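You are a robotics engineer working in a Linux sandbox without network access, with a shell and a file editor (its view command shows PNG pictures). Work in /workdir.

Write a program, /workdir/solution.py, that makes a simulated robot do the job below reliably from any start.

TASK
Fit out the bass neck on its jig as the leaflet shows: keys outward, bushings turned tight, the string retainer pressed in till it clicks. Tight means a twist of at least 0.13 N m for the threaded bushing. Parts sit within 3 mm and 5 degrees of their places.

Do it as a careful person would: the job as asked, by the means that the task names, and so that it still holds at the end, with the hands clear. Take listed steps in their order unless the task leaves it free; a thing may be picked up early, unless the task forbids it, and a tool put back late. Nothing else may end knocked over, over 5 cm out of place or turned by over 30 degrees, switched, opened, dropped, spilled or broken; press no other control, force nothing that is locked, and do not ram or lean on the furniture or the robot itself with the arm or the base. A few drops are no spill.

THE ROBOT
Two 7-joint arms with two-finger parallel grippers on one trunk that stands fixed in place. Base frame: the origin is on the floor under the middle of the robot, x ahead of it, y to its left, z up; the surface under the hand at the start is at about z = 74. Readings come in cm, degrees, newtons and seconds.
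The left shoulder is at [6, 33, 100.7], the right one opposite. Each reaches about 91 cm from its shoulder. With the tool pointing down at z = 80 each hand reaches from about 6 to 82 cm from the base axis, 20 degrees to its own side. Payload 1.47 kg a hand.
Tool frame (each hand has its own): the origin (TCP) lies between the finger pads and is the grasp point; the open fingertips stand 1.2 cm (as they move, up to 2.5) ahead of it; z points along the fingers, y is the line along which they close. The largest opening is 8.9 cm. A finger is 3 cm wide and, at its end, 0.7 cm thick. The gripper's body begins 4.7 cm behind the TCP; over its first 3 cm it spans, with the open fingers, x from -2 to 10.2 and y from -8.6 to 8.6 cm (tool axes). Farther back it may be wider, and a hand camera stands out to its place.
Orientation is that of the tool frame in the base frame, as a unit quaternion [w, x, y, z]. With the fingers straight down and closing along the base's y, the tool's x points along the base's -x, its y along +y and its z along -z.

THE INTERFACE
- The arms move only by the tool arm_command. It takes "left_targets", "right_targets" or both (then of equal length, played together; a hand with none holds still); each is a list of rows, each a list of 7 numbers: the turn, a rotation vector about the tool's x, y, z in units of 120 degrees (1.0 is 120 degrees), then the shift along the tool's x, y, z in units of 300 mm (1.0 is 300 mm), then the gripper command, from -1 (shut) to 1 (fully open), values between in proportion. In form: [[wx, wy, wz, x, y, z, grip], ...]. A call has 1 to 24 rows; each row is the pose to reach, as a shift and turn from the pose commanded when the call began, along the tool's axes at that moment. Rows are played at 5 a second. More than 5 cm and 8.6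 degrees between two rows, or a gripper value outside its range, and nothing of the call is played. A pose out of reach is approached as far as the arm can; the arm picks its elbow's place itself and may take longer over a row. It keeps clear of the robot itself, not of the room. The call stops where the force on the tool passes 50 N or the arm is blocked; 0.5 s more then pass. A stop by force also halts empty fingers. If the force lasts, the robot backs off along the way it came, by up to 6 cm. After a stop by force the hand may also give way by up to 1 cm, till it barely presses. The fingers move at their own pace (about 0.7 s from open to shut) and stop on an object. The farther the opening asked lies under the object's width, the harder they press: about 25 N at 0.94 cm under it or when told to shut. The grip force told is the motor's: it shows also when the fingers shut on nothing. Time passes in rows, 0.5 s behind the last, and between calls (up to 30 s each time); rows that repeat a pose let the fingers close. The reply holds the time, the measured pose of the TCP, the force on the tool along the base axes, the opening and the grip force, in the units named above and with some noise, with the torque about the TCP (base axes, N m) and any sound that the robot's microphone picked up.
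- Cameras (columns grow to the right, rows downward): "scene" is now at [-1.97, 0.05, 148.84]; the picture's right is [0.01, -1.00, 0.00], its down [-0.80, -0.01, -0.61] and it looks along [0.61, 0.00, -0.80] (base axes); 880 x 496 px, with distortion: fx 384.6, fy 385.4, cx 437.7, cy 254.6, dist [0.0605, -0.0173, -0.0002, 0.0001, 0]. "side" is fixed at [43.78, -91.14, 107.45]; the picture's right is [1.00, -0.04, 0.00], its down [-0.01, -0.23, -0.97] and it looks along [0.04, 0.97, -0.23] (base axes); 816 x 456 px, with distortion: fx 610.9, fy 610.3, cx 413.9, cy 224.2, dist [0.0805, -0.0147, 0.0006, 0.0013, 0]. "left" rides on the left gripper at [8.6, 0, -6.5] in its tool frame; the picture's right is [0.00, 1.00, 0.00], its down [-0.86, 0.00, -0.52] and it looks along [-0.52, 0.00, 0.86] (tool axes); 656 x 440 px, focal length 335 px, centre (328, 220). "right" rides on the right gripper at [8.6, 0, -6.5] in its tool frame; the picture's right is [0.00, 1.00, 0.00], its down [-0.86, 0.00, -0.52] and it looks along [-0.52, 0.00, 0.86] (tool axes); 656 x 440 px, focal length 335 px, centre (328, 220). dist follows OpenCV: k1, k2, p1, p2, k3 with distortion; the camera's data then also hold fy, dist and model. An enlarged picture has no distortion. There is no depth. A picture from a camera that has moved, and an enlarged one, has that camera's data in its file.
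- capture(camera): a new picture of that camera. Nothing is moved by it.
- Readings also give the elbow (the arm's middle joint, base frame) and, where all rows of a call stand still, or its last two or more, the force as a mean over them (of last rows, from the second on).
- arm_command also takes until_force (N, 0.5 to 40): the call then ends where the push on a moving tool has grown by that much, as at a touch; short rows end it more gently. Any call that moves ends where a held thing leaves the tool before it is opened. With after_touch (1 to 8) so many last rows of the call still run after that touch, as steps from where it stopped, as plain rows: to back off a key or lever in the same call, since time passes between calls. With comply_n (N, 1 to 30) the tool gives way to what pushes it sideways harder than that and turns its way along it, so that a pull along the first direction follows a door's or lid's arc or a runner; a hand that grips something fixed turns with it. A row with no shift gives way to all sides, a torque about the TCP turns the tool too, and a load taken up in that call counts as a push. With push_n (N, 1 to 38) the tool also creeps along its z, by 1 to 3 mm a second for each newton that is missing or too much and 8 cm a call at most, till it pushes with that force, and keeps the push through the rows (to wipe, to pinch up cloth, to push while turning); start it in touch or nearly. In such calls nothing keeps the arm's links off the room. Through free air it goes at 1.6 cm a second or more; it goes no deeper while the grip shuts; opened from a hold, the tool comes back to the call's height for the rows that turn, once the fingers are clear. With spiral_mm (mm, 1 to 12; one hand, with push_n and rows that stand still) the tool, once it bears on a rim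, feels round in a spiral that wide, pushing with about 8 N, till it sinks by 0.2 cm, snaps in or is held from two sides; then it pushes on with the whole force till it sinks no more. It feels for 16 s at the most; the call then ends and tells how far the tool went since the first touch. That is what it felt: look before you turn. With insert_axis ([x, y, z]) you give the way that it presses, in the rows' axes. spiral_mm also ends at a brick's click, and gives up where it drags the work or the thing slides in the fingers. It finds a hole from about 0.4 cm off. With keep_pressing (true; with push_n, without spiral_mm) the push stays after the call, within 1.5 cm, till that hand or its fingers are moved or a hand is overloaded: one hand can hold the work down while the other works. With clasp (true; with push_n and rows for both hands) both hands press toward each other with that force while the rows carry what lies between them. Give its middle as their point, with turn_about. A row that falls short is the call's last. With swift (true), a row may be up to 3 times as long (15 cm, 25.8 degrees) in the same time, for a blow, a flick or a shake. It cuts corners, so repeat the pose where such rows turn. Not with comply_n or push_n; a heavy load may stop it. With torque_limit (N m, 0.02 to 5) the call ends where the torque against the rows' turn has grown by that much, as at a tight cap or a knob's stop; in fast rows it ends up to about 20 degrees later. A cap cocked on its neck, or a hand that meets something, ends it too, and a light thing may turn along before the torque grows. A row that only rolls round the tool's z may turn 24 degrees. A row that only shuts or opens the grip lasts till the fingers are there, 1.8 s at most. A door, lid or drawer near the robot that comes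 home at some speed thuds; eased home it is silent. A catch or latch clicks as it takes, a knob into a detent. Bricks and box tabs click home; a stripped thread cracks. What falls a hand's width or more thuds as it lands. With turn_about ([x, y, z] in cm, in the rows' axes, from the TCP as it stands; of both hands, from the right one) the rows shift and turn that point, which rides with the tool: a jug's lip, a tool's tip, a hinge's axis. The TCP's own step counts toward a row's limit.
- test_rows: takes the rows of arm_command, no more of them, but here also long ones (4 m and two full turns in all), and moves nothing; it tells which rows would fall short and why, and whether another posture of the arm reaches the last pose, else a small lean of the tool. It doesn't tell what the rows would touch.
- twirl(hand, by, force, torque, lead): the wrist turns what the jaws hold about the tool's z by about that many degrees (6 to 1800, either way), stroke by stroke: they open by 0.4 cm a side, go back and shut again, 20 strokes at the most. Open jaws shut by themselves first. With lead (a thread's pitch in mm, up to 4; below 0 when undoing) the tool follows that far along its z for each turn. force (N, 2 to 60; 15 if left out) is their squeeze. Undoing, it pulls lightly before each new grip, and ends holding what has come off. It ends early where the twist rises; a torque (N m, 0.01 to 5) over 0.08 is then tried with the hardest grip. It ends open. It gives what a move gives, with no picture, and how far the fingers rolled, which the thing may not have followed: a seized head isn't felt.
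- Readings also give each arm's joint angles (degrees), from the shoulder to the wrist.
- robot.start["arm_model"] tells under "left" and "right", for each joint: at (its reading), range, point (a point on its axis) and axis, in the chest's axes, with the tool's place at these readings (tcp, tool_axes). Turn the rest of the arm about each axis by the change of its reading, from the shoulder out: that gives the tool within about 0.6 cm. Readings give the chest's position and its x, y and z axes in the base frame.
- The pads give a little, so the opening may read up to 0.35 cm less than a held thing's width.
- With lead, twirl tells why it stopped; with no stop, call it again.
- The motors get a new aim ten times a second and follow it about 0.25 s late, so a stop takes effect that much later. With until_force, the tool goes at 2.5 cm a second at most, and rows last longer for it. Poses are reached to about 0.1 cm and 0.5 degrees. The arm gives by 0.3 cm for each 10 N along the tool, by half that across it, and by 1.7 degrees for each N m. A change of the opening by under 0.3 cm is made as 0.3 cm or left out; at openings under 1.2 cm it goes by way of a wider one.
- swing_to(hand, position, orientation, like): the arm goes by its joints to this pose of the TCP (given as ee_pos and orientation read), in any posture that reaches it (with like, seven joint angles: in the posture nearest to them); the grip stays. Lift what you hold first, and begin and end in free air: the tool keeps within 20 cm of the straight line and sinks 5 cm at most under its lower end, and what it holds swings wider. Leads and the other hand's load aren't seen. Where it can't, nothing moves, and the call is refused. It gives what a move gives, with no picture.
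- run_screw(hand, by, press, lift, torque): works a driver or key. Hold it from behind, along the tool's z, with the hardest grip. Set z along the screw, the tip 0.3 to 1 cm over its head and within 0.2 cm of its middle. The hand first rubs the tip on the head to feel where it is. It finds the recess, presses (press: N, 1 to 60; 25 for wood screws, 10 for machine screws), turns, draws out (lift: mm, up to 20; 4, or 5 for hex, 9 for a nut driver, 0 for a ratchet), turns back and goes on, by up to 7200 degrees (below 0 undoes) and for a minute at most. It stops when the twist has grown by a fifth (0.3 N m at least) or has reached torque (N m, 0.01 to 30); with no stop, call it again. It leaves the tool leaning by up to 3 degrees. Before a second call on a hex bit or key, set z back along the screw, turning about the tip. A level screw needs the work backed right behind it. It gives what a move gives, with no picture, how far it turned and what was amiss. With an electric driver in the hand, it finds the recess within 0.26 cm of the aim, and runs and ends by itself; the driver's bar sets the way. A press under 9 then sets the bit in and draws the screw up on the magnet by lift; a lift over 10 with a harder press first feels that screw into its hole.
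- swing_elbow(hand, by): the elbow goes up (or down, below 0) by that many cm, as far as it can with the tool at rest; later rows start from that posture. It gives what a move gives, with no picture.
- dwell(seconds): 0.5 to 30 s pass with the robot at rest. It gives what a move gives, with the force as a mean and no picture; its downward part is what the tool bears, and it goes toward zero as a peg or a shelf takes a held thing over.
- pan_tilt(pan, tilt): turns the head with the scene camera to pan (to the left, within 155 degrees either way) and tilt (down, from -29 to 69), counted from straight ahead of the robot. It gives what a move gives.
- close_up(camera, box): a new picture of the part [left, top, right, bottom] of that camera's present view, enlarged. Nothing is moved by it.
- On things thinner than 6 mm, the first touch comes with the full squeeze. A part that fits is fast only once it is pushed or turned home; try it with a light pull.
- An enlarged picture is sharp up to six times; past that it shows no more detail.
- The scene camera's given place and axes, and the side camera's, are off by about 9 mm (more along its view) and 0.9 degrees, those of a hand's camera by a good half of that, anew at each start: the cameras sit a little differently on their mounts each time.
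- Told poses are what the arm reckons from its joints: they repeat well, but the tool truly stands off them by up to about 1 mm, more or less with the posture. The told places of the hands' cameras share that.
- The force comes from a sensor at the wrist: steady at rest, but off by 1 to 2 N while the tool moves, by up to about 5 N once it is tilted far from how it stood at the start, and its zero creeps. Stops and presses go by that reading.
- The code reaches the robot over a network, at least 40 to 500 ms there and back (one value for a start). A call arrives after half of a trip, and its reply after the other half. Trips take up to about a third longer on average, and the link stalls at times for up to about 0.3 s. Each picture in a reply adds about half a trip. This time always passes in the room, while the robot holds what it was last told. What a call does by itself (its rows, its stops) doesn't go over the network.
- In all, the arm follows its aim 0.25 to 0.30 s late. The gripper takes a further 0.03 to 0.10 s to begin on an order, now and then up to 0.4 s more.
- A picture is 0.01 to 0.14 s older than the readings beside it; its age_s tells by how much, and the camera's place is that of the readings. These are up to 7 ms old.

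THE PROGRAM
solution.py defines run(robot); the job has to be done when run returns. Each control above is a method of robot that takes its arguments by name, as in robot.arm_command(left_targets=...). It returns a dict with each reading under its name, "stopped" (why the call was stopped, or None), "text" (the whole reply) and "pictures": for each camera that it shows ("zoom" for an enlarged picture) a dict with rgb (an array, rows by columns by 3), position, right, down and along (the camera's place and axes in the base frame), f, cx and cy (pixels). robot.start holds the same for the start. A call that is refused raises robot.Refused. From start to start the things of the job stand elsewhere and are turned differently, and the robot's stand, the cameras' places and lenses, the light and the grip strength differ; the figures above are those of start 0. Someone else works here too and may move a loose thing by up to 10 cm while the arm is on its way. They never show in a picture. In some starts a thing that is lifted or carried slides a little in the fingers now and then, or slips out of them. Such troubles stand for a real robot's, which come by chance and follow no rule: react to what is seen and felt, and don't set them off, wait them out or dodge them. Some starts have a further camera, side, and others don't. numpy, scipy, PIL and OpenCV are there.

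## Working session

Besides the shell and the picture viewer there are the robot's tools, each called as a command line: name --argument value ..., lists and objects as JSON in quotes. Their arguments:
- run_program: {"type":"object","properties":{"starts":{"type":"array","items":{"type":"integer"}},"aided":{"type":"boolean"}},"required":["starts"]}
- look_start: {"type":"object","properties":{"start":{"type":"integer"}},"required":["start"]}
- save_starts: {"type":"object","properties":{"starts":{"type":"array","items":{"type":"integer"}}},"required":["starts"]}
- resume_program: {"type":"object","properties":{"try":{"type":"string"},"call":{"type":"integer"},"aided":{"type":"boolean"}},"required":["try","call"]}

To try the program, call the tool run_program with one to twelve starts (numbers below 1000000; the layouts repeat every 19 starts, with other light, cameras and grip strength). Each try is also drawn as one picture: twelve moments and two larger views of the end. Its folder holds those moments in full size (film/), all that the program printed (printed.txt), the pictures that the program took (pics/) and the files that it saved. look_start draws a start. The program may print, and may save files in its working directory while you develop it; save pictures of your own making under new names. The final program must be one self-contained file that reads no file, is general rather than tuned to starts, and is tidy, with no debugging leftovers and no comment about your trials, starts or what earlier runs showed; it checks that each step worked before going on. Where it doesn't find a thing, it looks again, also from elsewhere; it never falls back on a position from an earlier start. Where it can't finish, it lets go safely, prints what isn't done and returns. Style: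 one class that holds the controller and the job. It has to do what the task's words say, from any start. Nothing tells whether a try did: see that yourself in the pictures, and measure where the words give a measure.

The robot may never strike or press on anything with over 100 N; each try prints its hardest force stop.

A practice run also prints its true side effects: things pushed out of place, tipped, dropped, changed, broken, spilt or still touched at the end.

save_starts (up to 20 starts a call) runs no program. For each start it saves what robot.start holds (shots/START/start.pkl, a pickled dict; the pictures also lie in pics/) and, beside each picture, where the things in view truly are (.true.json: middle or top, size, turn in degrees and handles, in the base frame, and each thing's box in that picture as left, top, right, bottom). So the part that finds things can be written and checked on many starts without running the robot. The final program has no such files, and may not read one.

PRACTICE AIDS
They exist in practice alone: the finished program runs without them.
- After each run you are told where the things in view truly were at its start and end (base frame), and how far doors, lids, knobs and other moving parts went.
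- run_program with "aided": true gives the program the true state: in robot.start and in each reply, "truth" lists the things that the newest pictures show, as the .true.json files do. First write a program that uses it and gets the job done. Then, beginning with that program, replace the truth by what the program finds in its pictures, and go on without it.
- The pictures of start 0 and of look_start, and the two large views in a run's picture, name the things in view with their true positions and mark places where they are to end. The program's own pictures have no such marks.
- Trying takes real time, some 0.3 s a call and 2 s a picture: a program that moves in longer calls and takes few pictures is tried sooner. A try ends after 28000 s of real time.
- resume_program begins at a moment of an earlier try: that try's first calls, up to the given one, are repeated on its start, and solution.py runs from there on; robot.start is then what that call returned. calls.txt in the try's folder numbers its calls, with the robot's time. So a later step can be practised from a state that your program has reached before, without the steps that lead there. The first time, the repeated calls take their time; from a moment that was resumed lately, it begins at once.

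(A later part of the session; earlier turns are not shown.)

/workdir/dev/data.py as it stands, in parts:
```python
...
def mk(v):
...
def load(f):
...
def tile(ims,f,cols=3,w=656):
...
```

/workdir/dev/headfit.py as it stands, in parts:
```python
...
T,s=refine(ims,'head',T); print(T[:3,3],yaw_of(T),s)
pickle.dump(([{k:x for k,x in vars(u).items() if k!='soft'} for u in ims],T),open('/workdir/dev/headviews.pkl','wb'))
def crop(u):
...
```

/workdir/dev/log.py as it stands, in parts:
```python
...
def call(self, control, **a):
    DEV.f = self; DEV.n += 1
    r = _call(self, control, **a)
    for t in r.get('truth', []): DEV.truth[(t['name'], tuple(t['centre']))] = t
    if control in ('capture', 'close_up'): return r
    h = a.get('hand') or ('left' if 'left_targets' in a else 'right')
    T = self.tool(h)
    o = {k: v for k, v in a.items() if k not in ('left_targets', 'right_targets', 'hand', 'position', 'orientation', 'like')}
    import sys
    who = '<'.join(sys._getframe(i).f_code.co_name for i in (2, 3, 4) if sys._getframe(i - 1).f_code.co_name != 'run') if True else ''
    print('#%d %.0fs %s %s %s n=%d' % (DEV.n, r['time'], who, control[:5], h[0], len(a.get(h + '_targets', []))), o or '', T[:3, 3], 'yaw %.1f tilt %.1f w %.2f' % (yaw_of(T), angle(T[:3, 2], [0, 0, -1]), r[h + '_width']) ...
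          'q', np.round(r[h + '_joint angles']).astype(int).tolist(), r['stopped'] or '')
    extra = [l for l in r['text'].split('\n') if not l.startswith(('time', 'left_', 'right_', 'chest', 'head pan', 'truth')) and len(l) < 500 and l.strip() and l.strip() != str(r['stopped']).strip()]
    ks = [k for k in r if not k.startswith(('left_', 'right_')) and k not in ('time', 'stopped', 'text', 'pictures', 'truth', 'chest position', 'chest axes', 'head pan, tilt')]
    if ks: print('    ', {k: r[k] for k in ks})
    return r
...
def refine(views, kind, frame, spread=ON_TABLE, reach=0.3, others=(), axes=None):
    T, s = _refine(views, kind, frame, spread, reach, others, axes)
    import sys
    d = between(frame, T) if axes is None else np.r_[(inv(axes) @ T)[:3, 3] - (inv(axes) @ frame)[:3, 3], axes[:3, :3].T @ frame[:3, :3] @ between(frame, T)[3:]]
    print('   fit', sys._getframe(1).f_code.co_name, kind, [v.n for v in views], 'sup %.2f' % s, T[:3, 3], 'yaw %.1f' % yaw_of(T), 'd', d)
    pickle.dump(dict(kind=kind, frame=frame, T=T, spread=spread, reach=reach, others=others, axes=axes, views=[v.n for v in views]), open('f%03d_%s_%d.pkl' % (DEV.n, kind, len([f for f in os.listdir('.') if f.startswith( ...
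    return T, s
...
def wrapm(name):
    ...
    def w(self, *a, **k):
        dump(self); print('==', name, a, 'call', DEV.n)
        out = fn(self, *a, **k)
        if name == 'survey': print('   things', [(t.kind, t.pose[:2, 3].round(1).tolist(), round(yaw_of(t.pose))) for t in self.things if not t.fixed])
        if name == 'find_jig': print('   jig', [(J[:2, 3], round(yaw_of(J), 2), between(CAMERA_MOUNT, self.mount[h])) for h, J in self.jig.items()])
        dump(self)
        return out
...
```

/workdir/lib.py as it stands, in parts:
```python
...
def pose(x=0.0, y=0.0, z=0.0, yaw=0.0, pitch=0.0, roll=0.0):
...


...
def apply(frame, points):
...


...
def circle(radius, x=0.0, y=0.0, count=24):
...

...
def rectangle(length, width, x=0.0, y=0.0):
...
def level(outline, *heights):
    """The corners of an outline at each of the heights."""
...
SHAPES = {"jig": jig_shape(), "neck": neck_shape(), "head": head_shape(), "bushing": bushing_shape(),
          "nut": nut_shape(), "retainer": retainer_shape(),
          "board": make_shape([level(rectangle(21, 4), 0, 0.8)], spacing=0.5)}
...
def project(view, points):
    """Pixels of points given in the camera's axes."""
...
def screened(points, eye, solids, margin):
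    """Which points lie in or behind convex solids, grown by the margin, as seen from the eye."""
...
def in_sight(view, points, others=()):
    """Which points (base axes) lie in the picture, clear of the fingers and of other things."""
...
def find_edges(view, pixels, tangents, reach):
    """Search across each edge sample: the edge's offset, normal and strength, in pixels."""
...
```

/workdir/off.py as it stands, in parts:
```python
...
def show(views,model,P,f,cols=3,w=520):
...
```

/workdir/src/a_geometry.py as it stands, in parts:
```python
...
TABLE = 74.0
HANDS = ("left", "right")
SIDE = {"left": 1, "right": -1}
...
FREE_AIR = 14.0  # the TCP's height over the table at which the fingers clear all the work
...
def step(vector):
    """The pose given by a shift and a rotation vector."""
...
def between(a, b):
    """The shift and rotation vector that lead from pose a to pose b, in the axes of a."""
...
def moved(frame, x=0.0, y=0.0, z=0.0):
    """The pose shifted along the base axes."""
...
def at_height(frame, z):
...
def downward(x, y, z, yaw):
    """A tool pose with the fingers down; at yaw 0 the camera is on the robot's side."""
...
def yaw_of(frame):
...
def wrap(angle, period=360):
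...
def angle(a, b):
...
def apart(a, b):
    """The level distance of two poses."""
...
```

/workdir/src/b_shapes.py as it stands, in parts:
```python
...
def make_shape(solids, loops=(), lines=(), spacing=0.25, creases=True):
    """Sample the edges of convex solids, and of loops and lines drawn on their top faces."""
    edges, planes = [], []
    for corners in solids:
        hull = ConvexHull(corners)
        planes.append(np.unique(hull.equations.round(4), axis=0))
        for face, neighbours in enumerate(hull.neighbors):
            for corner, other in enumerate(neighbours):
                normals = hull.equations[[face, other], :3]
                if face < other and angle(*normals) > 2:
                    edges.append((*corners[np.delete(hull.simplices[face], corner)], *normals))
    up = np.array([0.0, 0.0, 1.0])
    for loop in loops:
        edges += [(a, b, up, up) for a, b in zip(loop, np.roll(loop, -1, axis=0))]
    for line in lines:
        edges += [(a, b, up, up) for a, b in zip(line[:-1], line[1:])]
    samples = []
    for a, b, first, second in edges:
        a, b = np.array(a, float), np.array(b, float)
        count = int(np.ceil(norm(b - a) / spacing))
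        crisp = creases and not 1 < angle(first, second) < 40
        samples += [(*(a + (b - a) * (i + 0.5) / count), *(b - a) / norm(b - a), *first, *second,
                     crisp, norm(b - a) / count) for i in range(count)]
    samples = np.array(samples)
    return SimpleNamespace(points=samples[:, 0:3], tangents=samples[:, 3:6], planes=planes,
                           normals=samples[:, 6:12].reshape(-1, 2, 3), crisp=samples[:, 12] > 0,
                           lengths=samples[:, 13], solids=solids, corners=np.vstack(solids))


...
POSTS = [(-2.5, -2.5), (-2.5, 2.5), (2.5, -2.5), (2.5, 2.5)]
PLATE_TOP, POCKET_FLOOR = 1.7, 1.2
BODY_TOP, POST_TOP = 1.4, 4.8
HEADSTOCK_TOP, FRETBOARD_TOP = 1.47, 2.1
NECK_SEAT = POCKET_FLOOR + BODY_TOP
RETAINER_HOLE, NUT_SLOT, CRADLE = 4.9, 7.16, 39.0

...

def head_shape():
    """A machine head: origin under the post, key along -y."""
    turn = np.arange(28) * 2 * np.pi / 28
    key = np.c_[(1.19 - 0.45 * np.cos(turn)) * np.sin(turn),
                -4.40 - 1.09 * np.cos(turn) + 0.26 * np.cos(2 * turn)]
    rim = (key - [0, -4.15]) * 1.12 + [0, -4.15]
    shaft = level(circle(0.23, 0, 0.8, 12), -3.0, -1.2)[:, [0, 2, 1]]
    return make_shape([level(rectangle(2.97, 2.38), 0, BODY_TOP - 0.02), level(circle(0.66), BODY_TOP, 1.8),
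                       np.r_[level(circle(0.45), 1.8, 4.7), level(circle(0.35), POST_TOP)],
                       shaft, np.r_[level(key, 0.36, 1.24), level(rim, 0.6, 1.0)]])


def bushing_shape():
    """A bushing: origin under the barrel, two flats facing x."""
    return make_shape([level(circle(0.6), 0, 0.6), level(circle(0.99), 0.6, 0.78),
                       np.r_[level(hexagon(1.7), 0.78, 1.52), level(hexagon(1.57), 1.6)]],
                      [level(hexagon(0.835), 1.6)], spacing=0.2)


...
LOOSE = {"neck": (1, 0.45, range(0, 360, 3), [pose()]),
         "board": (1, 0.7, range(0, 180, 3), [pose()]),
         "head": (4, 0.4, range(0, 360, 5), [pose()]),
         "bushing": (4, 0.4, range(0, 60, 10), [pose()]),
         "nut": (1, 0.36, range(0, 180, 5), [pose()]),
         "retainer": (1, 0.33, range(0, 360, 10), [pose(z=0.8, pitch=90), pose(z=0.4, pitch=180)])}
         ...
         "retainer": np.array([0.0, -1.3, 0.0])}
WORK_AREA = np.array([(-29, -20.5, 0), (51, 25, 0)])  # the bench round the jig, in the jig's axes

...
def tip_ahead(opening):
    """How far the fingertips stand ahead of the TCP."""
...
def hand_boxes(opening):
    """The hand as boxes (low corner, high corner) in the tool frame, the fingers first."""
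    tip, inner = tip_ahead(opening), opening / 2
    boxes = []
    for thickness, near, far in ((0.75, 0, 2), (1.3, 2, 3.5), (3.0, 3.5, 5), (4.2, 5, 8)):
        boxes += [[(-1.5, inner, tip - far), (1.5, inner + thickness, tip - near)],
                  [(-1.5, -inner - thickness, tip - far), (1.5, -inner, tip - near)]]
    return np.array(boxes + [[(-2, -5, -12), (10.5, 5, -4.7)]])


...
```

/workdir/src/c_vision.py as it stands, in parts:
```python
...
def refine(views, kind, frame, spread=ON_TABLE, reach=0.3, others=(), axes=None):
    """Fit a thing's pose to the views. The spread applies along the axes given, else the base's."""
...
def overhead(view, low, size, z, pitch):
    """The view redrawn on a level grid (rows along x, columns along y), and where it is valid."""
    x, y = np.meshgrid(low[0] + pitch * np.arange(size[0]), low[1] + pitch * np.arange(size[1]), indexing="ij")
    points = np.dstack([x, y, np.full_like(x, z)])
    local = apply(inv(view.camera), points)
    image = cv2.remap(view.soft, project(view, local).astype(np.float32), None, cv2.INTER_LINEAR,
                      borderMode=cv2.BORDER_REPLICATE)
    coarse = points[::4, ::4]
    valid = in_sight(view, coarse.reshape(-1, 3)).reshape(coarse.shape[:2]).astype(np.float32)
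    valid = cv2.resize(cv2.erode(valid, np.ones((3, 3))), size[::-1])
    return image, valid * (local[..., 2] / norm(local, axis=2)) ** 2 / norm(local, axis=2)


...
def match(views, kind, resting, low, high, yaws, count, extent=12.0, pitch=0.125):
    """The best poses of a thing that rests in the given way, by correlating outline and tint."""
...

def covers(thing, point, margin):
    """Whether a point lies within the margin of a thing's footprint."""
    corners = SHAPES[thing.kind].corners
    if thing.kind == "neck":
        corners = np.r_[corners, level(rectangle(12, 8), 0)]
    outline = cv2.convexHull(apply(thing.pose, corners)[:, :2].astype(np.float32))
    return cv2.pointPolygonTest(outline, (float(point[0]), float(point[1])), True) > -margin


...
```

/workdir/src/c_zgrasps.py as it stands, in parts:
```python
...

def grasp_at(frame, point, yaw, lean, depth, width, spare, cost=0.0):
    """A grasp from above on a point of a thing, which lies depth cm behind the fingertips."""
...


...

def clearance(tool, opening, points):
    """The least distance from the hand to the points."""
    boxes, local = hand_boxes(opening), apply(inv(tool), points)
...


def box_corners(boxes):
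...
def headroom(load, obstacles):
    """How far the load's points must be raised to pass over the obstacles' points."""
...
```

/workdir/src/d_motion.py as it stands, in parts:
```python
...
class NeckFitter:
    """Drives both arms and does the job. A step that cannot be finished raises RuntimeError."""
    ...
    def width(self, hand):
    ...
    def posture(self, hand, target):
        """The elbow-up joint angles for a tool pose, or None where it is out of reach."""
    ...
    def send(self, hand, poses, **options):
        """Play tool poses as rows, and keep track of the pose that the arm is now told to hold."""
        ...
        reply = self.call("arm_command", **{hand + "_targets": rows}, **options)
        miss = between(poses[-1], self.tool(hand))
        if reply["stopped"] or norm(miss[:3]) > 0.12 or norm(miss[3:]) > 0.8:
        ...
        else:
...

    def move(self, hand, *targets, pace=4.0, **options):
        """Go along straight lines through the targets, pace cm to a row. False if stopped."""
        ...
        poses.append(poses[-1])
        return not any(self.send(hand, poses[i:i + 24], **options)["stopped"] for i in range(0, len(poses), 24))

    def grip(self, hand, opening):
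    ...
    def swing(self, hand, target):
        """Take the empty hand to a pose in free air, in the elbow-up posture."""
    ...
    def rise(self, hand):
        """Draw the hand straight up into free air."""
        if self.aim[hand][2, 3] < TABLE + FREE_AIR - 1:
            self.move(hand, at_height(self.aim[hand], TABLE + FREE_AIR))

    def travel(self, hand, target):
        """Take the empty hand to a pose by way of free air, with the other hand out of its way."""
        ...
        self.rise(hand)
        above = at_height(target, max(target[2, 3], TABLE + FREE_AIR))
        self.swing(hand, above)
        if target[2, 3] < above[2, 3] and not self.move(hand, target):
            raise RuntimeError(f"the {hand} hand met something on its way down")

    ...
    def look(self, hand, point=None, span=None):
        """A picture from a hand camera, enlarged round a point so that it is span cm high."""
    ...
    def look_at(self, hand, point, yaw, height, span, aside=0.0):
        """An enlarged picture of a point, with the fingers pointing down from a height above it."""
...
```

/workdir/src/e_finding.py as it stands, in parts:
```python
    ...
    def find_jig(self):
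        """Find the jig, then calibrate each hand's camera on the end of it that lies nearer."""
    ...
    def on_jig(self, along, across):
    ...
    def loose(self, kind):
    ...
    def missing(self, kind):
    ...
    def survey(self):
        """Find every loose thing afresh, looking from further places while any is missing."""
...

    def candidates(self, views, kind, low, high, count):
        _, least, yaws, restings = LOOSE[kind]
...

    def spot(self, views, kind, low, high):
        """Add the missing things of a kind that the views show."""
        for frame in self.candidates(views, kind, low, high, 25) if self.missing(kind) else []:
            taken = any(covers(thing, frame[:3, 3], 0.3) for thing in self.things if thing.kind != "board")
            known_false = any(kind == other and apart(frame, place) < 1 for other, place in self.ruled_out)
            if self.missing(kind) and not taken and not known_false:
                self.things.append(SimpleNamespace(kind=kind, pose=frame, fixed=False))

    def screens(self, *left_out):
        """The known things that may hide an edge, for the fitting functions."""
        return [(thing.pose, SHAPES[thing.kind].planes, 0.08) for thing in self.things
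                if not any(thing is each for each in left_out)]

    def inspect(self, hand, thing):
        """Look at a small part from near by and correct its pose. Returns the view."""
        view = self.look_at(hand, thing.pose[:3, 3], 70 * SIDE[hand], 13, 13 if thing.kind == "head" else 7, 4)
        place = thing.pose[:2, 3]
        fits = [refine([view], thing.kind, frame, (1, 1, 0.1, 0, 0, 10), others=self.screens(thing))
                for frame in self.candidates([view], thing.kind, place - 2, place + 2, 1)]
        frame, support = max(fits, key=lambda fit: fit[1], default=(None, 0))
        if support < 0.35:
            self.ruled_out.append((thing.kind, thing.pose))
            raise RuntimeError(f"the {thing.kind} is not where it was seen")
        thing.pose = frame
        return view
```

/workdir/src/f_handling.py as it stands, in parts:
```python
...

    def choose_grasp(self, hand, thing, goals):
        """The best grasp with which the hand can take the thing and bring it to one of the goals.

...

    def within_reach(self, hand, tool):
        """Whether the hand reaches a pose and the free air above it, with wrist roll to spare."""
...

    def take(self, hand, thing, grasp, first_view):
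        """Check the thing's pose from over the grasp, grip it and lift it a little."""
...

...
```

View /tmp/a.png

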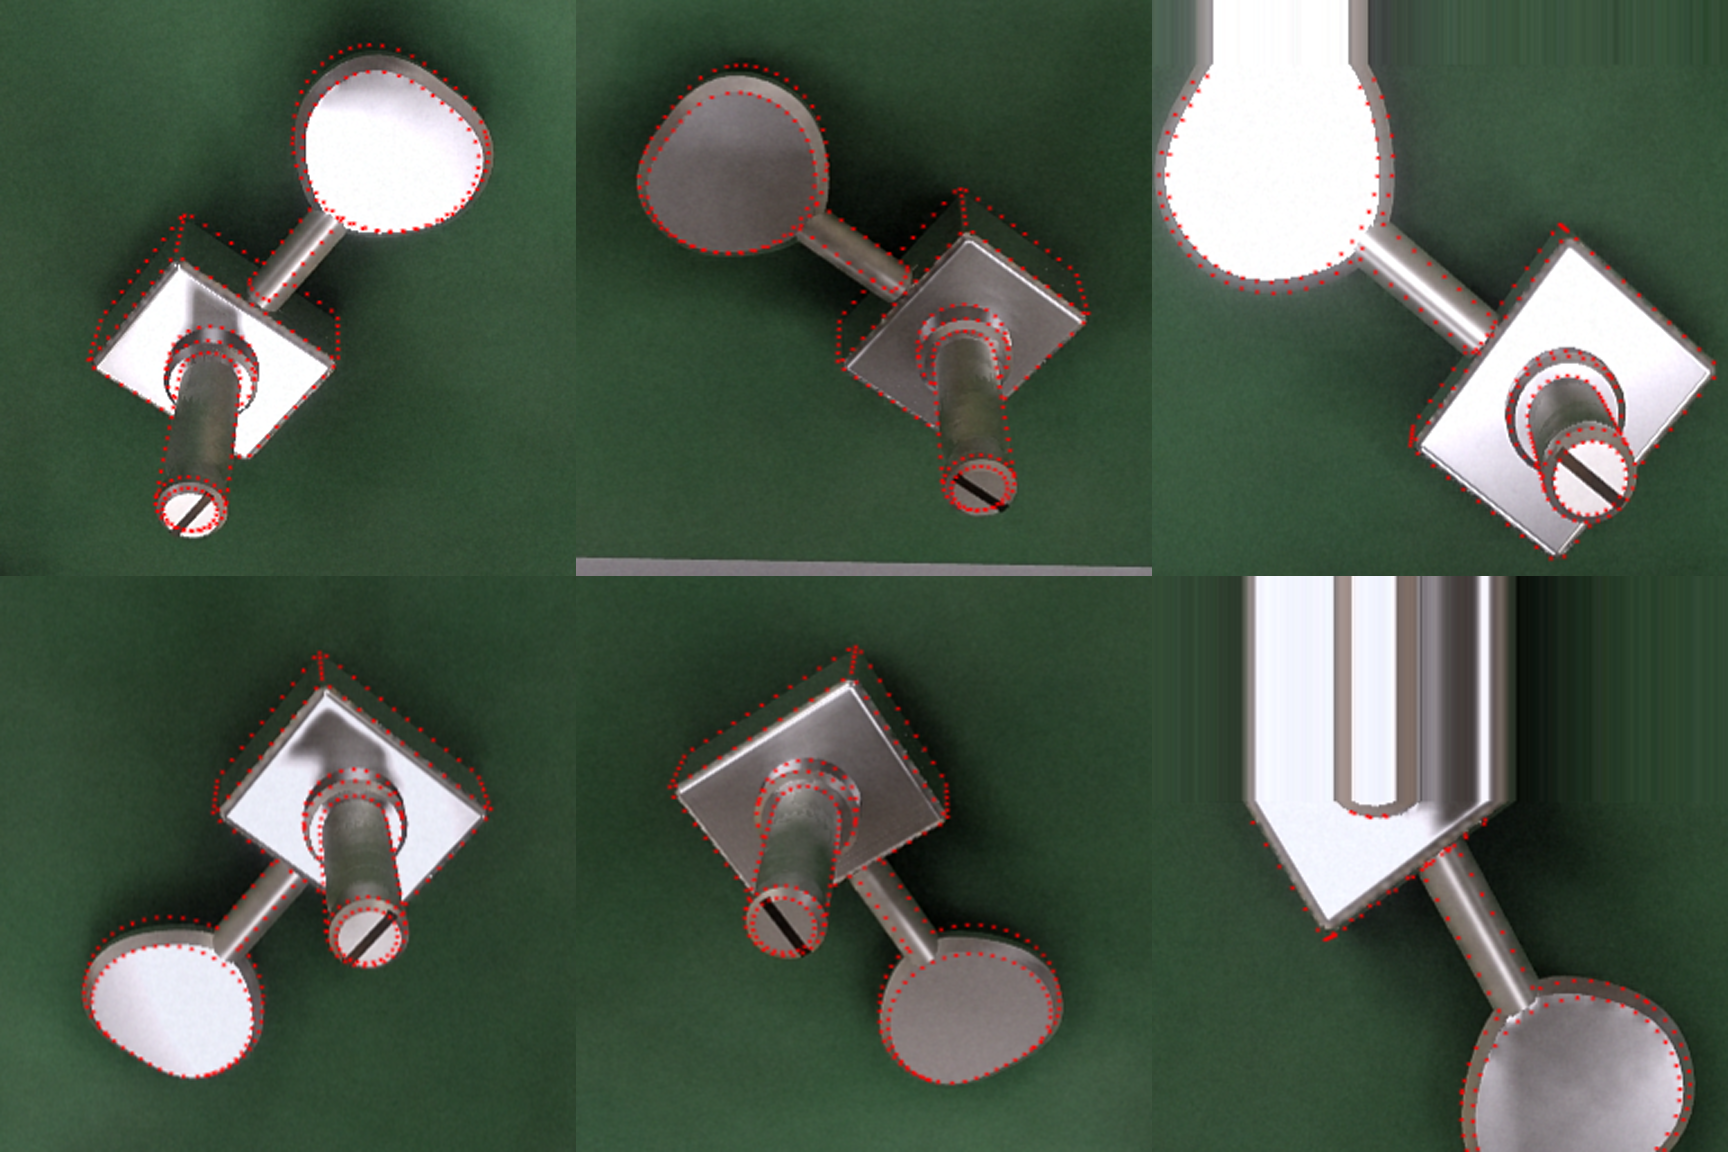

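```bash
cd /workdir/dev && cat > headfit2.py <<'EOF'
from data import *
import lib
vs,T=pickle.load(open('headviews.pkl','rb')); V=[mk(v) for v in vs]; G=[0]*len(V)
for n,g in ((40,1),(43,1),(57,2),(48,3)):
    V.append(mk(pickle.load(open('/workdir/runs/007_start0/v%03d.pkl'%n,'rb')))); G.append(g)
P=dict(kc=4.15,r0=1.15,r1=0,r2=-.04,r3=0.0,r4=0,kz=1.24,c=.14,kz2=1.07,a=2.88,b=2.28,bz=1.4,bc=.06,pr=.35,pz=4.85,pr2=.45,pz2=4.72,cr=.6,cz=1.8,
 x0=43.39,y0=4.1,w0=142.6,x1=64.1,y1=21.83,w1=-16.8,x2=63.37,y2=32.83,w2=-137,x3=53.83,y3=18.5,w3=-89.7)
def edges(P):
    t=np.arange(40)*2*np.pi/40
    r=P['r0']+P['r2']*np.cos(2*t)+P['r3']*np.cos(3*t)+P['r4']*np.cos(4*t)
    K=lambda r:np.c_[r*np.sin(t),-P['kc']-r*np.cos(t)]
    def loop(L,n=1):
        A=np.repeat(L,n,0); B=np.repeat(np.roll(L,-1,0),n,0); s=np.tile((np.arange(n)+.5)/n,len(L))[:,None]
        return np.c_[A+(B-A)*s,(B-A)/norm(B-A,axis=1,keepdims=True)]
    E=[loop(level(K(r),P['kz'])),loop(level(K(r+P['c']),P['kz2'])),loop(level(rectangle(P['a'],P['b']),P['bz']),10),loop(level(rectangle(P['a']+2*P['bc'],P['b']+2*P['bc']),P['bz']-P['bc']),10),
       loop(level(circle(P['pr']),P['pz'])),loop(level(circle(P['pr2']),P['pz2'])),loop(level(circle(P['cr']),P['cz']))]
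    return np.vstack(E),np.concatenate([[i]*len(e) for i,e in enumerate(E)])
def fr(P,g): return pose(P['x%d'%g],P['y%d'%g],74 if g<3 else 77.06,P['w%d'%g])
def pix(P,v,g,d=0):
    E,_=edges(P); return project(v,apply(inv(v.camera)@fr(P,g),E[:,:3]+d*E[:,3:]))
t=np.arange(28)*2*np.pi/28; key=np.c_[(1.19-.45*np.cos(t))*np.sin(t),-4.40-1.09*np.cos(t)+.26*np.cos(2*t)]
q=key-[0,-4.15]; th=np.arctan2(q[:,0],-q[:,1]); co=np.linalg.lstsq(np.cos(th[:,None]*np.arange(5)),norm(q,axis=1),rcond=None)[0]; print(co)
P.update(r0=co[0],kc=4.15+co[1],r2=co[2],r3=co[3],r4=co[4])
free=[k for k in P if k!='r1']; P0=dict(P)
for it,rad in enumerate((4,3,3,2,2,2,2,2)):
    obs=[]
    for v,g in zip(V,G):
        E,lab=edges(P); F=fr(P,g); eye=apply(inv(F),v.camera[:3,3])
        ok=in_sight(v,apply(F,E[:,:3]))&~screened(E[:,:3],eye,[SHAPES['head'].planes[2]],0.0)|((lab==4)|(lab==5))&in_sight(v,apply(F,E[:,:3]))
        out=np.c_[E[:,4],-E[:,3]]; sgn=np.where((lab==2)|(lab==3),1,np.where(lab<2,1,-1)); away=(out*(eye-E[:,:3])[:,:2]).sum(1)*sgn<-.3*norm((eye-E[:,:3])[:,:2],axis=1)
        ok&=~(away&np.isin(lab,(1,3,5)))
        p=pix(P,v,g); tg=pix(P,v,g,.01)-p; tg/=norm(tg,axis=1,keepdims=True)
        o,n,s=find_edges(v,p,tg,rad); obs.append((p+n*o[:,None],n,s*ok))
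    res=lambda P:np.concatenate([((pix(P,v,g)-q)*n).sum(1) for v,g,(q,n,s) in zip(V,G,obs)])
    w=np.concatenate([o[2] for o in obs]); r=res(P); J=np.array([(res({**P,k:P[k]+1e-4})-r)/1e-4 for k in free]).T; dx=np.zeros(len(free))
    L=np.array([.1 if k[0] in 'xyw' else 30 for k in free]); e=np.array([P[k]-P0[k] for k in free])
    for i in range(6):
        ww=w/(1+((r+J@dx)/.7)**2); dx=-np.linalg.solve(J.T@(J*ww[:,None])+np.diag(L**2),J.T@(ww*r)+L**2*e)
    for k,d in zip(free,dx): P[k]+=d
print(' '.join('%s=%.3f'%(k,P[k]) for k in free)); r=res(P); lab=np.tile(edges(P)[1],len(V))
print([round(float(np.median(abs(r[(lab==i)&(w>.5)]))),2) for i in range(7)])
ims=[]
for v,g,o in list(zip(V,G,obs))[0:10]:
    p=pix(P,v,g); c=(p.min(0)+p.max(0))/2; im=cv2.resize(cv2.getRectSubPix(v.rgb,(300,300),tuple(c)),None,fx=2,fy=2,interpolation=cv2.INTER_CUBIC)
    for q in (p[o[2]>0]-c+149.5)*2+.5: cv2.circle(im,(int(q[0]*16),int(q[1]*16)),14,(255,0,0),-1,cv2.LINE_AA,4)
    ims.append(im)
tile([ims[i] for i in (0,1,4,7,8,9)],'/tmp/a.png',3,600)
EOF
python3 headfit2.py
```

```text
[ 1.19  0.04 -0.08 -0.04 -0.01]
kc=4.172 r0=1.207 r2=-0.068 r3=-0.064 r4=0.004 kz=1.233 c=0.167 kz2=1.046 a=2.906 b=2.343 bz=1.401 bc=0.003 pr=0.358 pz=4.877 pr2=0.448 pz2=4.734 cr=0.598 cz=1.940 x0=43.403 y0=4.101 w0=142.852 x1=64.091 y1=21.755 w1=-17.313 x2=63.300 y2=32.852 w2=-137.102 x3=53.714 y3=18.484 w3=-89.590
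[0.47, 0.41, 0.63, 0.44, 0.67, 0.71, 0.63]
```

View /tmp/a.png

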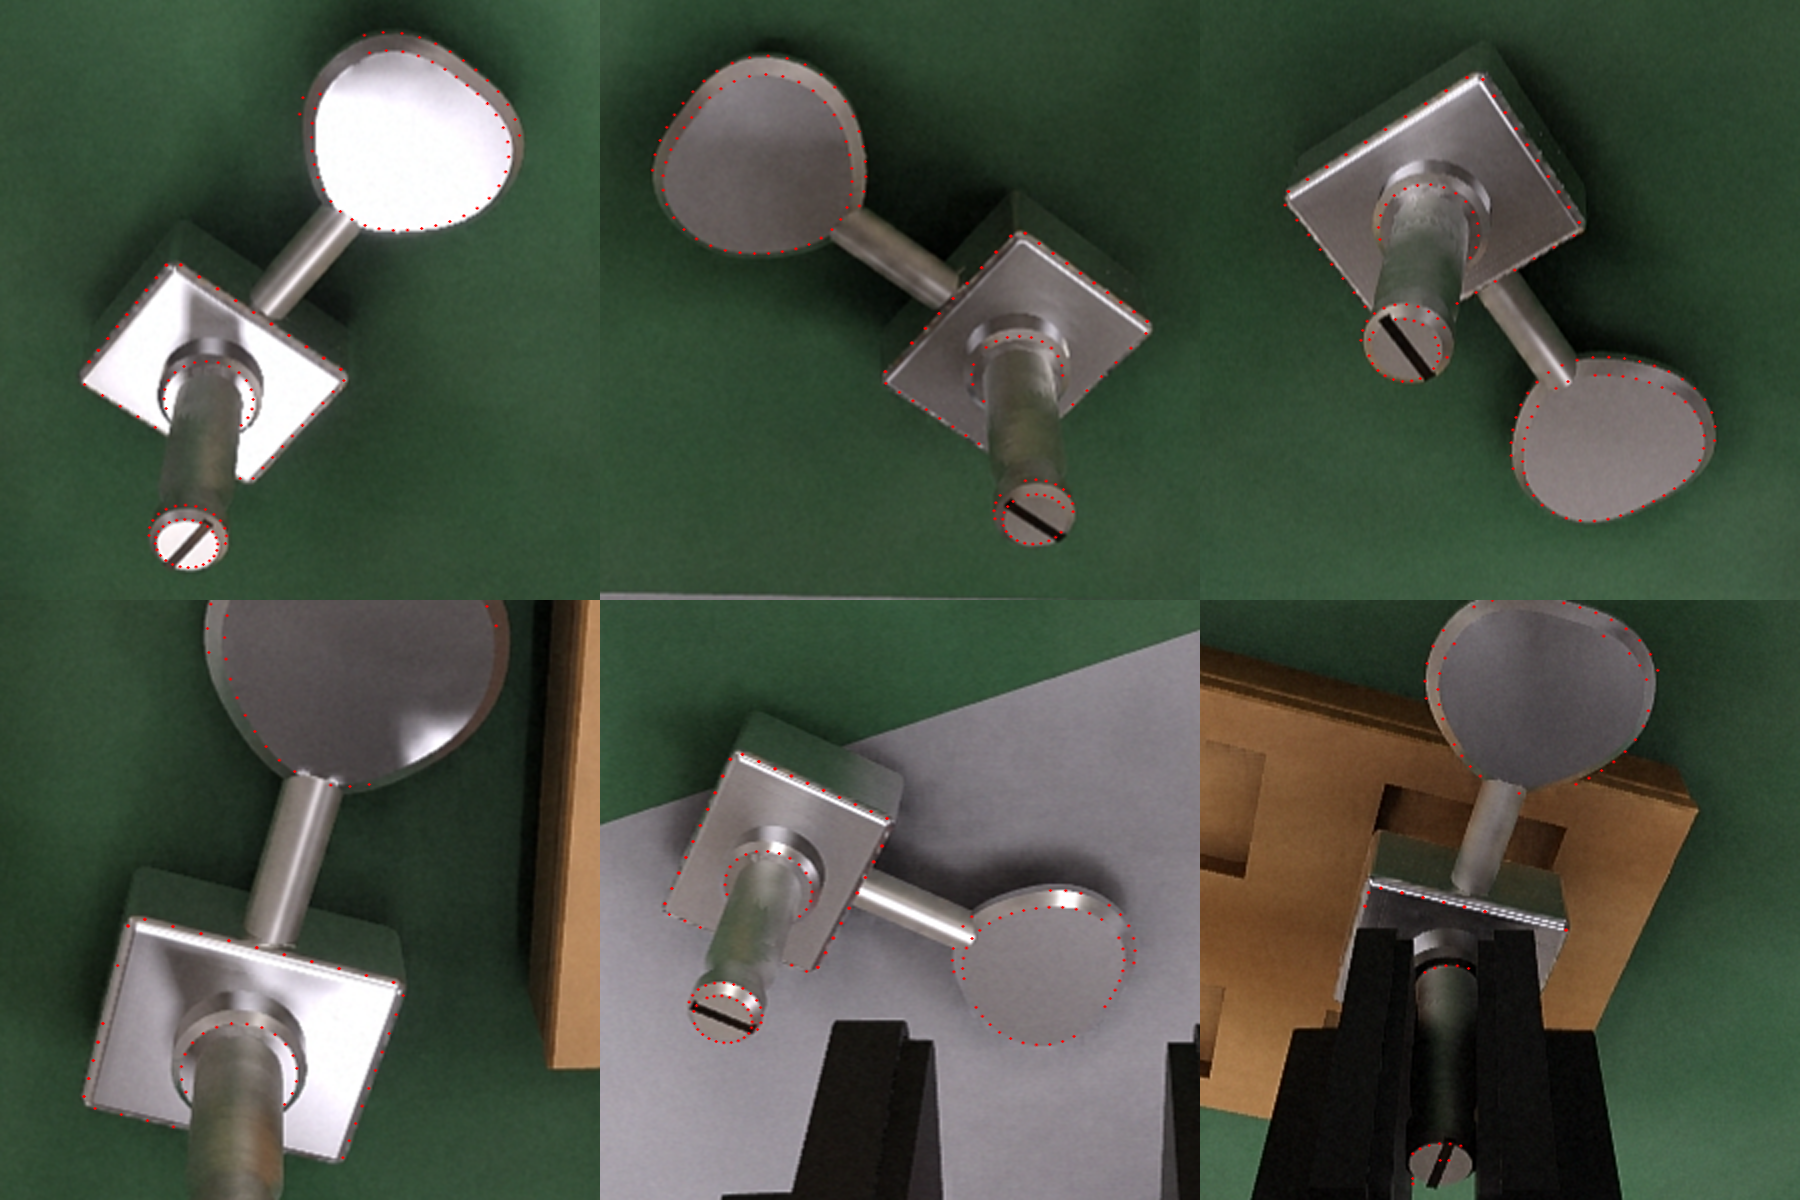

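```bash
cd /workdir && python3 - <<'EOF'
s=open('src/b_shapes.py').read()
a=s.index('def head_shape'); b=s.index('def bushing_shape')
s=s[:a]+'''def head_shape():
    """A machine head: origin under the post, key along -y."""
    turn = np.arange(28) * 2 * np.pi / 28
    radius = 1.207 - 0.068 * np.cos(2 * turn) - 0.064 * np.cos(3 * turn)
    face, rim = (np.c_[r * np.sin(turn), -4.172 - r * np.cos(turn)] for r in (radius, radius + 0.167))
    body = np.r_[level(rectangle(2.96, 2.38), 0.02), level(rectangle(2.91, 2.34), BODY_TOP)]
    cap = np.r_[level(circle(0.45), 4.73), level(circle(0.36), POST_TOP)]
    shaft = level(circle(0.25, 0, 0.97, 16), -3.3, -1.0)[:, [0, 2, 1]]
    key = np.r_[level(face, 0.72, 1.233), level(rim, 0.9, 1.046)]
    slot = [[(x, -0.3, POST_TOP), (x, 0.3, POST_TOP)] for x in (-0.06, 0.06)]
    return make_shape([body, level(circle(0.42), 1.0, 4.76), cap, shaft, key], lines=slot)


'''+s[b:]
s=s.replace("BODY_TOP, POST_TOP = 1.4, 4.8","BODY_TOP, POST_TOP = 1.4, 4.87").replace("angle(first, second) < 40","angle(first, second) < 35")
s=s.replace("for thickness, near, far in ((0.75, 0, 2), (1.3, 2, 3.5), (3.0, 3.5, 5), (4.2, 5, 8)):","for thickness, near, far in ((0.75, 0, 1.8), (1.3, 1.8, 3.5), (3.0, 3.5, 5), (4.2, 5, 8)):")
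open('src/b_shapes.py','w').write(s)

s=open('src/c_vision.py').read()
s=s.replace('''    image = cv2.remap(view.soft, project(view, local).astype(np.float32), None, cv2.INTER_LINEAR,
                      borderMode=cv2.BORDER_REPLICATE)''','''    soft = cv2.GaussianBlur(view.soft, (0, 0), 0.3 * pitch * view.f / np.median(local[..., 2]))
    image = cv2.remap(soft, project(view, local).astype(np.float32), None, cv2.INTER_LINEAR,
                      borderMode=cv2.BORDER_REPLICATE)''')
open('src/c_vision.py','w').write(s)

s=open('src/d_motion.py').read()
a=s.index('        miss = between(poses[-1], self.tool(hand))'); b=s.index('    def move(')
s=s[:a]+'''        reached = poses[-1]
        if reply["stopped"]:
            legs = zip([self.aim[hand], *poses], poses)
            reached = min((a @ step(share * between(a, b)) for a, b in legs for share in np.linspace(0, 1, 21)),
                          key=lambda each: norm(between(each, self.tool(hand)) * [1, 1, 1, 0.1, 0.1, 0.1]))
        miss = between(reached, self.tool(hand))
        astray = norm(miss[:3]) > 0.15 or norm(miss[3:]) > 1
        self.aim[hand] = reached @ step(miss * (1 if astray else 0.25))
        return reply

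'''+s[b:]
s=s.replace('''        return not any(self.send(hand, poses[i:i + 24], **options)["stopped"] for i in range(0, len(poses), 24))
''','''        for first in range(0, len(poses), 24):
            if self.send(hand, poses[first:first + 24], **options)["stopped"]:
                return False
        return True
''')
s=s.replace('''        above = at_height(target, max(target[2, 3], TABLE + FREE_AIR))
        self.swing(hand, above)
        if target[2, 3] < above[2, 3] and''','''        low = target[2, 3] < TABLE + FREE_AIR - 1.5
        self.swing(hand, at_height(target, TABLE + FREE_AIR) if low else target)
        if low and''')
s=s.replace("if self.aim[hand][2, 3] < TABLE + FREE_AIR - 1:","if self.aim[hand][2, 3] < TABLE + FREE_AIR - 1.5:")
open('src/d_motion.py','w').write(s)

s=open('src/e_finding.py').read()
a=s.index('    def candidates(')
s=s[:a]+'''    def spot(self, views, kind, low, high):
        """Add the missing things of a kind that the views show."""
        for frame, score in candidates(views, kind, low, high, 25) if self.missing(kind) else []:
            taken = any(covers(thing, frame[:3, 3], 0.3) for thing in self.things if thing.kind != "board")
            known_false = any(kind == other and apart(frame, place) < 1 for other, place in self.ruled_out)
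            if self.missing(kind) and score > LOOSE[kind][1] and not taken and not known_false:
                self.things.append(SimpleNamespace(kind=kind, pose=frame, fixed=False))

    def screens(self, *left_out):
        """The known things that may hide an edge, for the fitting functions."""
        return [(thing.pose, SHAPES[thing.kind].planes, 0.08) for thing in self.things
                if not any(thing is each for each in left_out)]

    def inspect(self, hand, thing):
        """Look at a small part from near by and correct its pose. Returns the view."""
        self.opening[hand] = 4.0
        view = self.look_at(hand, thing.pose[:3, 3], 70 * SIDE[hand], 13, SPANS[thing.kind] + 2, 4)
        place = thing.pose[:2, 3]
        starts = [thing.pose] + [frame for frame, _ in candidates([view], thing.kind, place - 2, place + 2, 1)]
        frame, support = max((refine([view], thing.kind, start, others=self.screens(thing)) for start in starts),
                             key=lambda fit: fit[1])
        if support < 0.3:
            self.ruled_out.append((thing.kind, thing.pose))
            raise RuntimeError(f"the {thing.kind} is not where it was seen")
        thing.pose = frame
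        return view

'''
s=s.replace("        self.opening[hand] = 4.0\n","")
open('src/e_finding.py','w').write(s)
s=open('src/c_vision.py').read()
s=s.replace('''def covers(''','''def candidates(views, kind, low, high, count):
    """Poses and scores of a loose thing in any of the ways that it rests, the best first."""
    _, _, yaws, restings = LOOSE[kind]
    found = [each for resting in restings
             for each in match(views, kind, moved(resting, z=TABLE), low, high, yaws, count)]
    return sorted(found, key=lambda each: -each[1])


def covers(''')
open('src/c_vision.py','w').write(s)
s=open('src/b_shapes.py').read()
s=s.replace("WORK_AREA =",'''SPANS = {"head": 12, "bushing": 5, "nut": 6, "retainer": 5, "neck": 20}  # the height of a close picture
WORK_AREA =''')
open('src/b_shapes.py','w').write(s)

s=open('src/c_zgrasps.py').read()
a=s.index('def grasp_at'); b=s.index('def clearance')
s=s[:a]+'''def grasp_at(frame, tips, yaw, width, spare, cost=0.0, lean=0.0, roll=0.0, aside=0.0, exact=True):
    """A grasp from above whose fingertips reach down to a point of a thing.

    Lean turns the tool about its closing line and roll about its x; aside moves it along its x.
    Only an exact grasp serves for fitting the thing; the others serve for moving it.
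    """
    dip = 1.3 * abs(np.sin(np.radians(lean))) + width / 2 * abs(np.sin(np.radians(roll)))
    tool = (downward(*apply(frame, tips) + [0, 0, dip], yaw_of(frame) + yaw)
            @ pose(pitch=lean, roll=roll) @ pose(aside, 0, -tip_ahead(width)))
    return SimpleNamespace(tool=tool, width=width, opening=width + spare, exact=exact,
                           cost=cost + abs(lean) / 15 + abs(roll) / 3 + abs(aside))


def grasps(thing):
    """The ways to take a thing as it lies."""
    frame = thing.pose
    if thing.kind == "head":
        return [grasp_at(frame, (0, 0, 2.4), yaw, 0.9, 1.4, abs(wrap(yaw - 90)) / 90, lean)
                for yaw in range(0, 360, 15) for lean in (0, -20, 20)]
    if thing.kind == "neck":
        return [grasp_at(frame, (NECK_BALANCE + off, 0, 0.25), yaw, 4.65, spare, abs(off) / 2 - spare / 4, lean, roll)
                for off in (0, -2, 2, -4, 4) for yaw in (0, 180) for lean in (0, -15, 15, 30)
                for roll in (0, -6, 6, -12, 12) for spare in (2, 1)]
    if thing.kind == "bushing":
        return [grasp_at(frame, (0, 0, 0.88), yaw, 1.7, spare, -spare / 2, aside=aside, exact=not aside)
                for yaw in range(30, 390, 60) for aside in (0, -0.8, 0.8) for spare in (1.0, 0.5)]
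    if thing.kind == "nut":
        return ([grasp_at(frame, (0, 0, 0.72), yaw, 0.6, spare, -spare / 2, aside=aside, exact=not aside)
                 for yaw in (90, 270) for aside in (0, -1.5, 1.5) for spare in (1.2, 0.7)]
                + [grasp_at(frame, (0, 0, 0.3), yaw, 4.4, 1.0, 1, aside=aside, exact=False)
                   for yaw in (0, 180) for aside in (0, -1, 1)])
    return []


'''+s[b:]
open('src/c_zgrasps.py','w').write(s)
s=open('src/b_shapes.py').read()
s=s.replace("RETAINER_HOLE, NUT_SLOT, CRADLE = 4.9, 7.16, 39.0","RETAINER_HOLE, NUT_SLOT, NECK_BALANCE, CRADLE = 4.9, 7.16, 18.0, 39.0")
open('src/b_shapes.py','w').write(s)

s=open('src/f_handling.py').read()
a=s.index('    def choose_grasp'); b=s.index('    def within_reach')
s=s[:a]+'''    def choose_grasp(self, hands, thing, goals, exact=True):
        """The best grasp with which a hand can take the thing and bring it to one of the goals.

        Returns the grasp, which names its hand and its goal, or None.
        """
        obstacles = self.obstacles(thing)
        options = [grasp for grasp in grasps(thing) if grasp.exact or not exact]
        obstacles = obstacles[norm(obstacles[:, :2] - options[0].tool[:2, 3], axis=1) < 18]
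        for grasp in options:
            grasp.room = clearance(grasp.tool, grasp.opening, obstacles)
            grasp.cost += 4 * max(0, 0.6 - grasp.room)
        for grasp in sorted(options, key=lambda each: each.cost):
            for hand in hands:
                if grasp.room > 0.08 and self.within_reach(hand, grasp.tool):
                    for goal in goals:
                        if self.within_reach(hand, goal @ inv(thing.pose) @ grasp.tool):
                            grasp.hand, grasp.goal = hand, goal
                            return grasp
        return None

'''+s[b:]
a=s.index('    def take(')
s=s[:a]+'''    def take(self, thing, grasp, views):
        """Check the thing's pose from over the grasp, grip it and lift it a little."""
        hand, hold, others = grasp.hand, inv(thing.pose) @ grasp.tool, self.screens(thing)
        self.opening[hand] = grasp.opening
        self.travel(hand, moved(grasp.tool, z=4))
        view = self.look(hand, apply(grasp.tool, [0, 0, 2]), SPANS[thing.kind])
        frame, _ = refine([*views, view], thing.kind, thing.pose, reach=0.25, others=others)
        thing.pose, support = refine([view], thing.kind, frame, reach=0.1, others=others)
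        if support < 0.3:
            raise RuntimeError(f"the {thing.kind} has moved")
        if not self.move(hand, thing.pose @ hold, until_force=5):
            raise RuntimeError(f"the fingers met something over the {thing.kind}")
        self.grip(hand, 0)
        held = inv(self.tool(hand)) @ thing.pose
        self.held[hand] = SimpleNamespace(thing=thing, width=grasp.width,
                                          pose=moved(held, y=inv(hold)[1, 3] - held[1, 3]))
        self.move(hand, moved(self.aim[hand], z=1.5), pace=1)
        self.check_hold(hand)

    def check_hold(self, hand):
        held = self.held[hand]
        if not -0.4 < self.width(hand) - held.width < 0.25:
            raise RuntimeError(f"the {held.thing.kind} is not properly in the fingers")

    def sight_held(self, hand):
        """Measure how the held thing sits in the fingers. Returns the view."""
        self.check_hold(hand)
        held = self.held[hand]
        kind, expected = held.thing.kind, self.tool(hand) @ held.pose
        view = self.look(hand, apply(self.tool(hand), [1, 0, 2.5]), SPANS[kind])
        frame, support = refine([view], kind, expected, (0.1, 0.1, 0, 0, 0, 2), 0.15)
        slipped = refine([view], kind, expected, (0.4, 0.1, 0.4, 1, 8, 8), 0.4, axes=view.tool @ pose(z=2))
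        if slipped[1] > support + 0.08:
            frame, support = slipped
        if support < 0.25:
            raise RuntimeError(f"the {kind} has slipped in the fingers")
        held.pose, held.thing.pose = inv(view.tool) @ frame, frame
        return view

    def carry(self, hand, goal):
        """Bring the held thing to a pose, just high enough to clear what lies on the way."""
        held, start = self.held[hand], self.aim[hand]
        target = goal @ inv(held.pose)
        joints, now = self.posture(hand, target), self.state[hand + "_joint angles"]
        if joints is None:
            raise RuntimeError(f"the {hand} hand cannot bring the {held.thing.kind} to its place")
        turn = joints[6] - now[6] - joints[0] + now[0]
        turn += wrap(yaw_of(target) - yaw_of(start) - turn)
        shift, lean = target[:3, 3] - start[:3, 3], between(start, pose(yaw=-turn) @ target)[3:]
        count = int(np.ceil(max(norm(shift) / 2.5, (abs(turn) + norm(lean)) / 7, 1)))
        path = []
        for share in np.arange(count + 1) / count:
            frame = pose(yaw=share * turn) @ start @ step([0, 0, 0, *share * lean])
            path.append(moved(frame, *(start[:3, 3] + share * shift - frame[:3, 3])))
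        load = np.r_[apply(held.pose, SHAPES[held.thing.kind].points), box_corners(hand_boxes(held.width))]
        obstacles = self.obstacles(held.thing)
        lifts = [headroom(apply(frame, load), obstacles) for frame in path]
        lifts = [max(lift - 1.5 * max(0, abs(i - k) - 1) for k, lift in enumerate(lifts)) for i in range(len(path))]
        if not self.move(hand, *(moved(frame, z=lift) for frame, lift in zip(path, lifts)), target, pace=3):
            raise RuntimeError(f"the {held.thing.kind} met something on its way")
        self.check_hold(hand)

    def release(self, hand, spare=1.0):
        """Open the fingers a little and draw them up. Returns the thing."""
        held = self.held.pop(hand)
        held.thing.pose = self.tool(hand) @ held.pose
        self.grip(hand, self.width(hand) + spare)
        self.move(hand, moved(self.aim[hand], z=3), pace=1.5)
        return held.thing

    def height_over(self, hand, goal):
        return (self.tool(hand) @ self.held[hand].pose)[2, 3] - goal[2, 3]

    def lower(self, hand, goal, start, force=4):
        """Lower the held thing from a height over its goal till it touches. Returns its height then."""
        target = goal @ inv(self.held[hand].pose)
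        self.move(hand, moved(target, z=start), pace=1.5)
        self.move(hand, moved(target, z=-0.3), pace=0.25, until_force=force)
        return self.height_over(hand, goal)

    def insert(self, hand, locate, depth):
        """Put the held thing into a seat of that depth, trying round about while it lands on the rim.

        locate(view) gives the thing's seated pose. Returns that pose.
        """
        for offset in [(0, 0), (0, 0), *circle(0.05, count=6), *circle(0.1, count=8)]:
            goal = locate(self.sight_held(hand))
            if self.lower(hand, moved(goal, *offset), depth + 0.3) < 0.6 * depth:
                return goal
        raise RuntimeError(f"the {self.held[hand].thing.kind} did not go in")

    def free_places(self, thing):
        """Poses on the open bench between the hands to which the thing might be moved, the best first."""
        obstacles = KDTree(self.obstacles(thing)[:, :2])
        places = [self.on_jig(along, across) for along in range(0, 30, 2) for across in (-15, -13, -11, -9, 9, 11)]
        needed = 3.5 if thing.kind != "head" else 7
        places.sort(key=lambda place: abs(place[1] - 2) / 30 + place[0] / 60 - min(obstacles.query(place)[0], needed))
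        resting = moved(thing.pose, *-thing.pose[:3, 3] * [1, 1, 0])
        return [pose(*place, 0, turn) @ resting for place in places[:4] for turn in (0, 60, -60, 120, -120, 180)]

    def move_into_the_open(self, thing):
        """Set a thing down, with either hand, where both hands can get at it."""
        grasp = self.choose_grasp(HANDS, thing, self.free_places(thing), exact=False)
        if grasp is not None:
            view = self.inspect(grasp.hand, thing)
            grasp = self.choose_grasp([grasp.hand], thing, self.free_places(thing), exact=False)
        if grasp is None:
            raise RuntimeError(f"neither hand can get at the {thing.kind}")
        self.take(thing, grasp, [view])
        self.carry(grasp.hand, moved(grasp.goal, z=2.4))
        self.lower(grasp.hand, grasp.goal, 0.6)
        self.release(grasp.hand)

    def fetch(self, hand, kind, goals):
        """Have a hand take a loose part that it can bring to one of the goals. Returns that goal."""
        thing = min(self.loose(kind), key=lambda each: apart(each.pose, goals[0]))
        for _ in range(3):
            if self.choose_grasp([hand], thing, goals):
                view = self.inspect(hand, thing)
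                grasp = self.choose_grasp([hand], thing, goals)
                if grasp:
                    self.take(thing, grasp, [view])
                    return grasp.goal
            self.move_into_the_open(thing)
        raise RuntimeError(f"the {hand} hand cannot get at the {kind}")

'''
open('src/f_handling.py','w').write(s)
EOF
cat > src/g_job.py <<'EOF'
    # --------------------------------------------------------------------------- the job

    def fixed(self, kind):
        return [thing for thing in self.things if thing.kind == kind and thing.fixed]

    def resight(self, view, kind):
        """The pose of the jig or the fitted neck as this view shows it."""
        thing = self.fixed(kind)[0]
        return refine([view], kind, thing.pose, (0.1, 0.1, 0, 0, 0, 0.2), 0.15, self.screens(thing))[0]

    def fit_head(self, x, y):
        """Put a machine head into a pocket, its key pointing away from the jig's middle line."""
        seat = pose(x, y, POCKET_FLOOR, 0 if y < 0 else 180)
        goal = self.fetch("left", "head", [self.jig["left"] @ seat])
        self.carry("left", moved(goal, z=1.4))
        goal = self.insert("left", lambda view: self.resight(view, "jig") @ seat, PLATE_TOP - POCKET_FLOOR)
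        thing = self.release("left")
        thing.pose, thing.fixed = goal, True

    def fit_neck(self):
        """Lower the neck over the posts, with its heel in the cradle."""
        neck = self.loose("neck")[0]
        grasp = self.choose_grasp(HANDS, neck, [self.jig["left"] @ pose(z=NECK_SEAT)])
        if grasp is None:
            raise RuntimeError("neither hand can get at the neck")
        hand = grasp.hand
        goal = self.jig[hand] @ pose(z=NECK_SEAT)
        self.take(neck, grasp, [])
        self.sight_held(hand)
        self.carry(hand, moved(goal, z=4.5))
        self.sight_held(hand)
        self.lower(hand, goal, 4.2)
        self.look(hand)
        self.release(hand)
        view = self.look_at("left", goal[:3, 3], 90, 13, 14)
        neck.pose, _ = refine([view], "neck", goal, (0.3, 0.3, 0.3, 2, 2, 1), others=self.screens(neck))
        neck.fixed = True

    def work(self):
        self.find_jig()
        self.survey()
        for x, y in POSTS:
            self.fit_head(x, y)
        self.fit_neck()


def run(robot):
    NeckFitter(robot).work()
EOF
python3 - <<'EOF'
s=open('/workdir/dev/log.py').read()
s=s.replace("not k.startswith(('left_', 'right_'))","not k.startswith(('left_', 'right_', 'left joints', 'right joints', 'stopped in'))")
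s=s.replace("for i in (2, 3, 4) if sys._getframe(i - 1).f_code.co_name != 'run')","for i in (2, 3, 4) if sys._getframe(i - 1).f_code.co_name != 'run' and sys._getframe(i).f_code.co_name not in ('send','w'))")
s=s.replace("r['stopped'] or '')","'M', r[h + '_wrist_torque'], (r['stopped'] or '').replace('the force on the tool changed by as much as was asked','TOUCH').split('; the commanded pose')[0])")
s=s.replace("'yaw %.1f' % yaw_of(T), 'd', d)","'yaw %.1f' % yaw_of(T), 'd', d)").replace("round(yaw_of(J), 2)","round(float(yaw_of(J)), 2)")
open('/workdir/dev/log.py','w').write(s)
EOF
./build.sh dev/log.py
```

```text
(no output)
```

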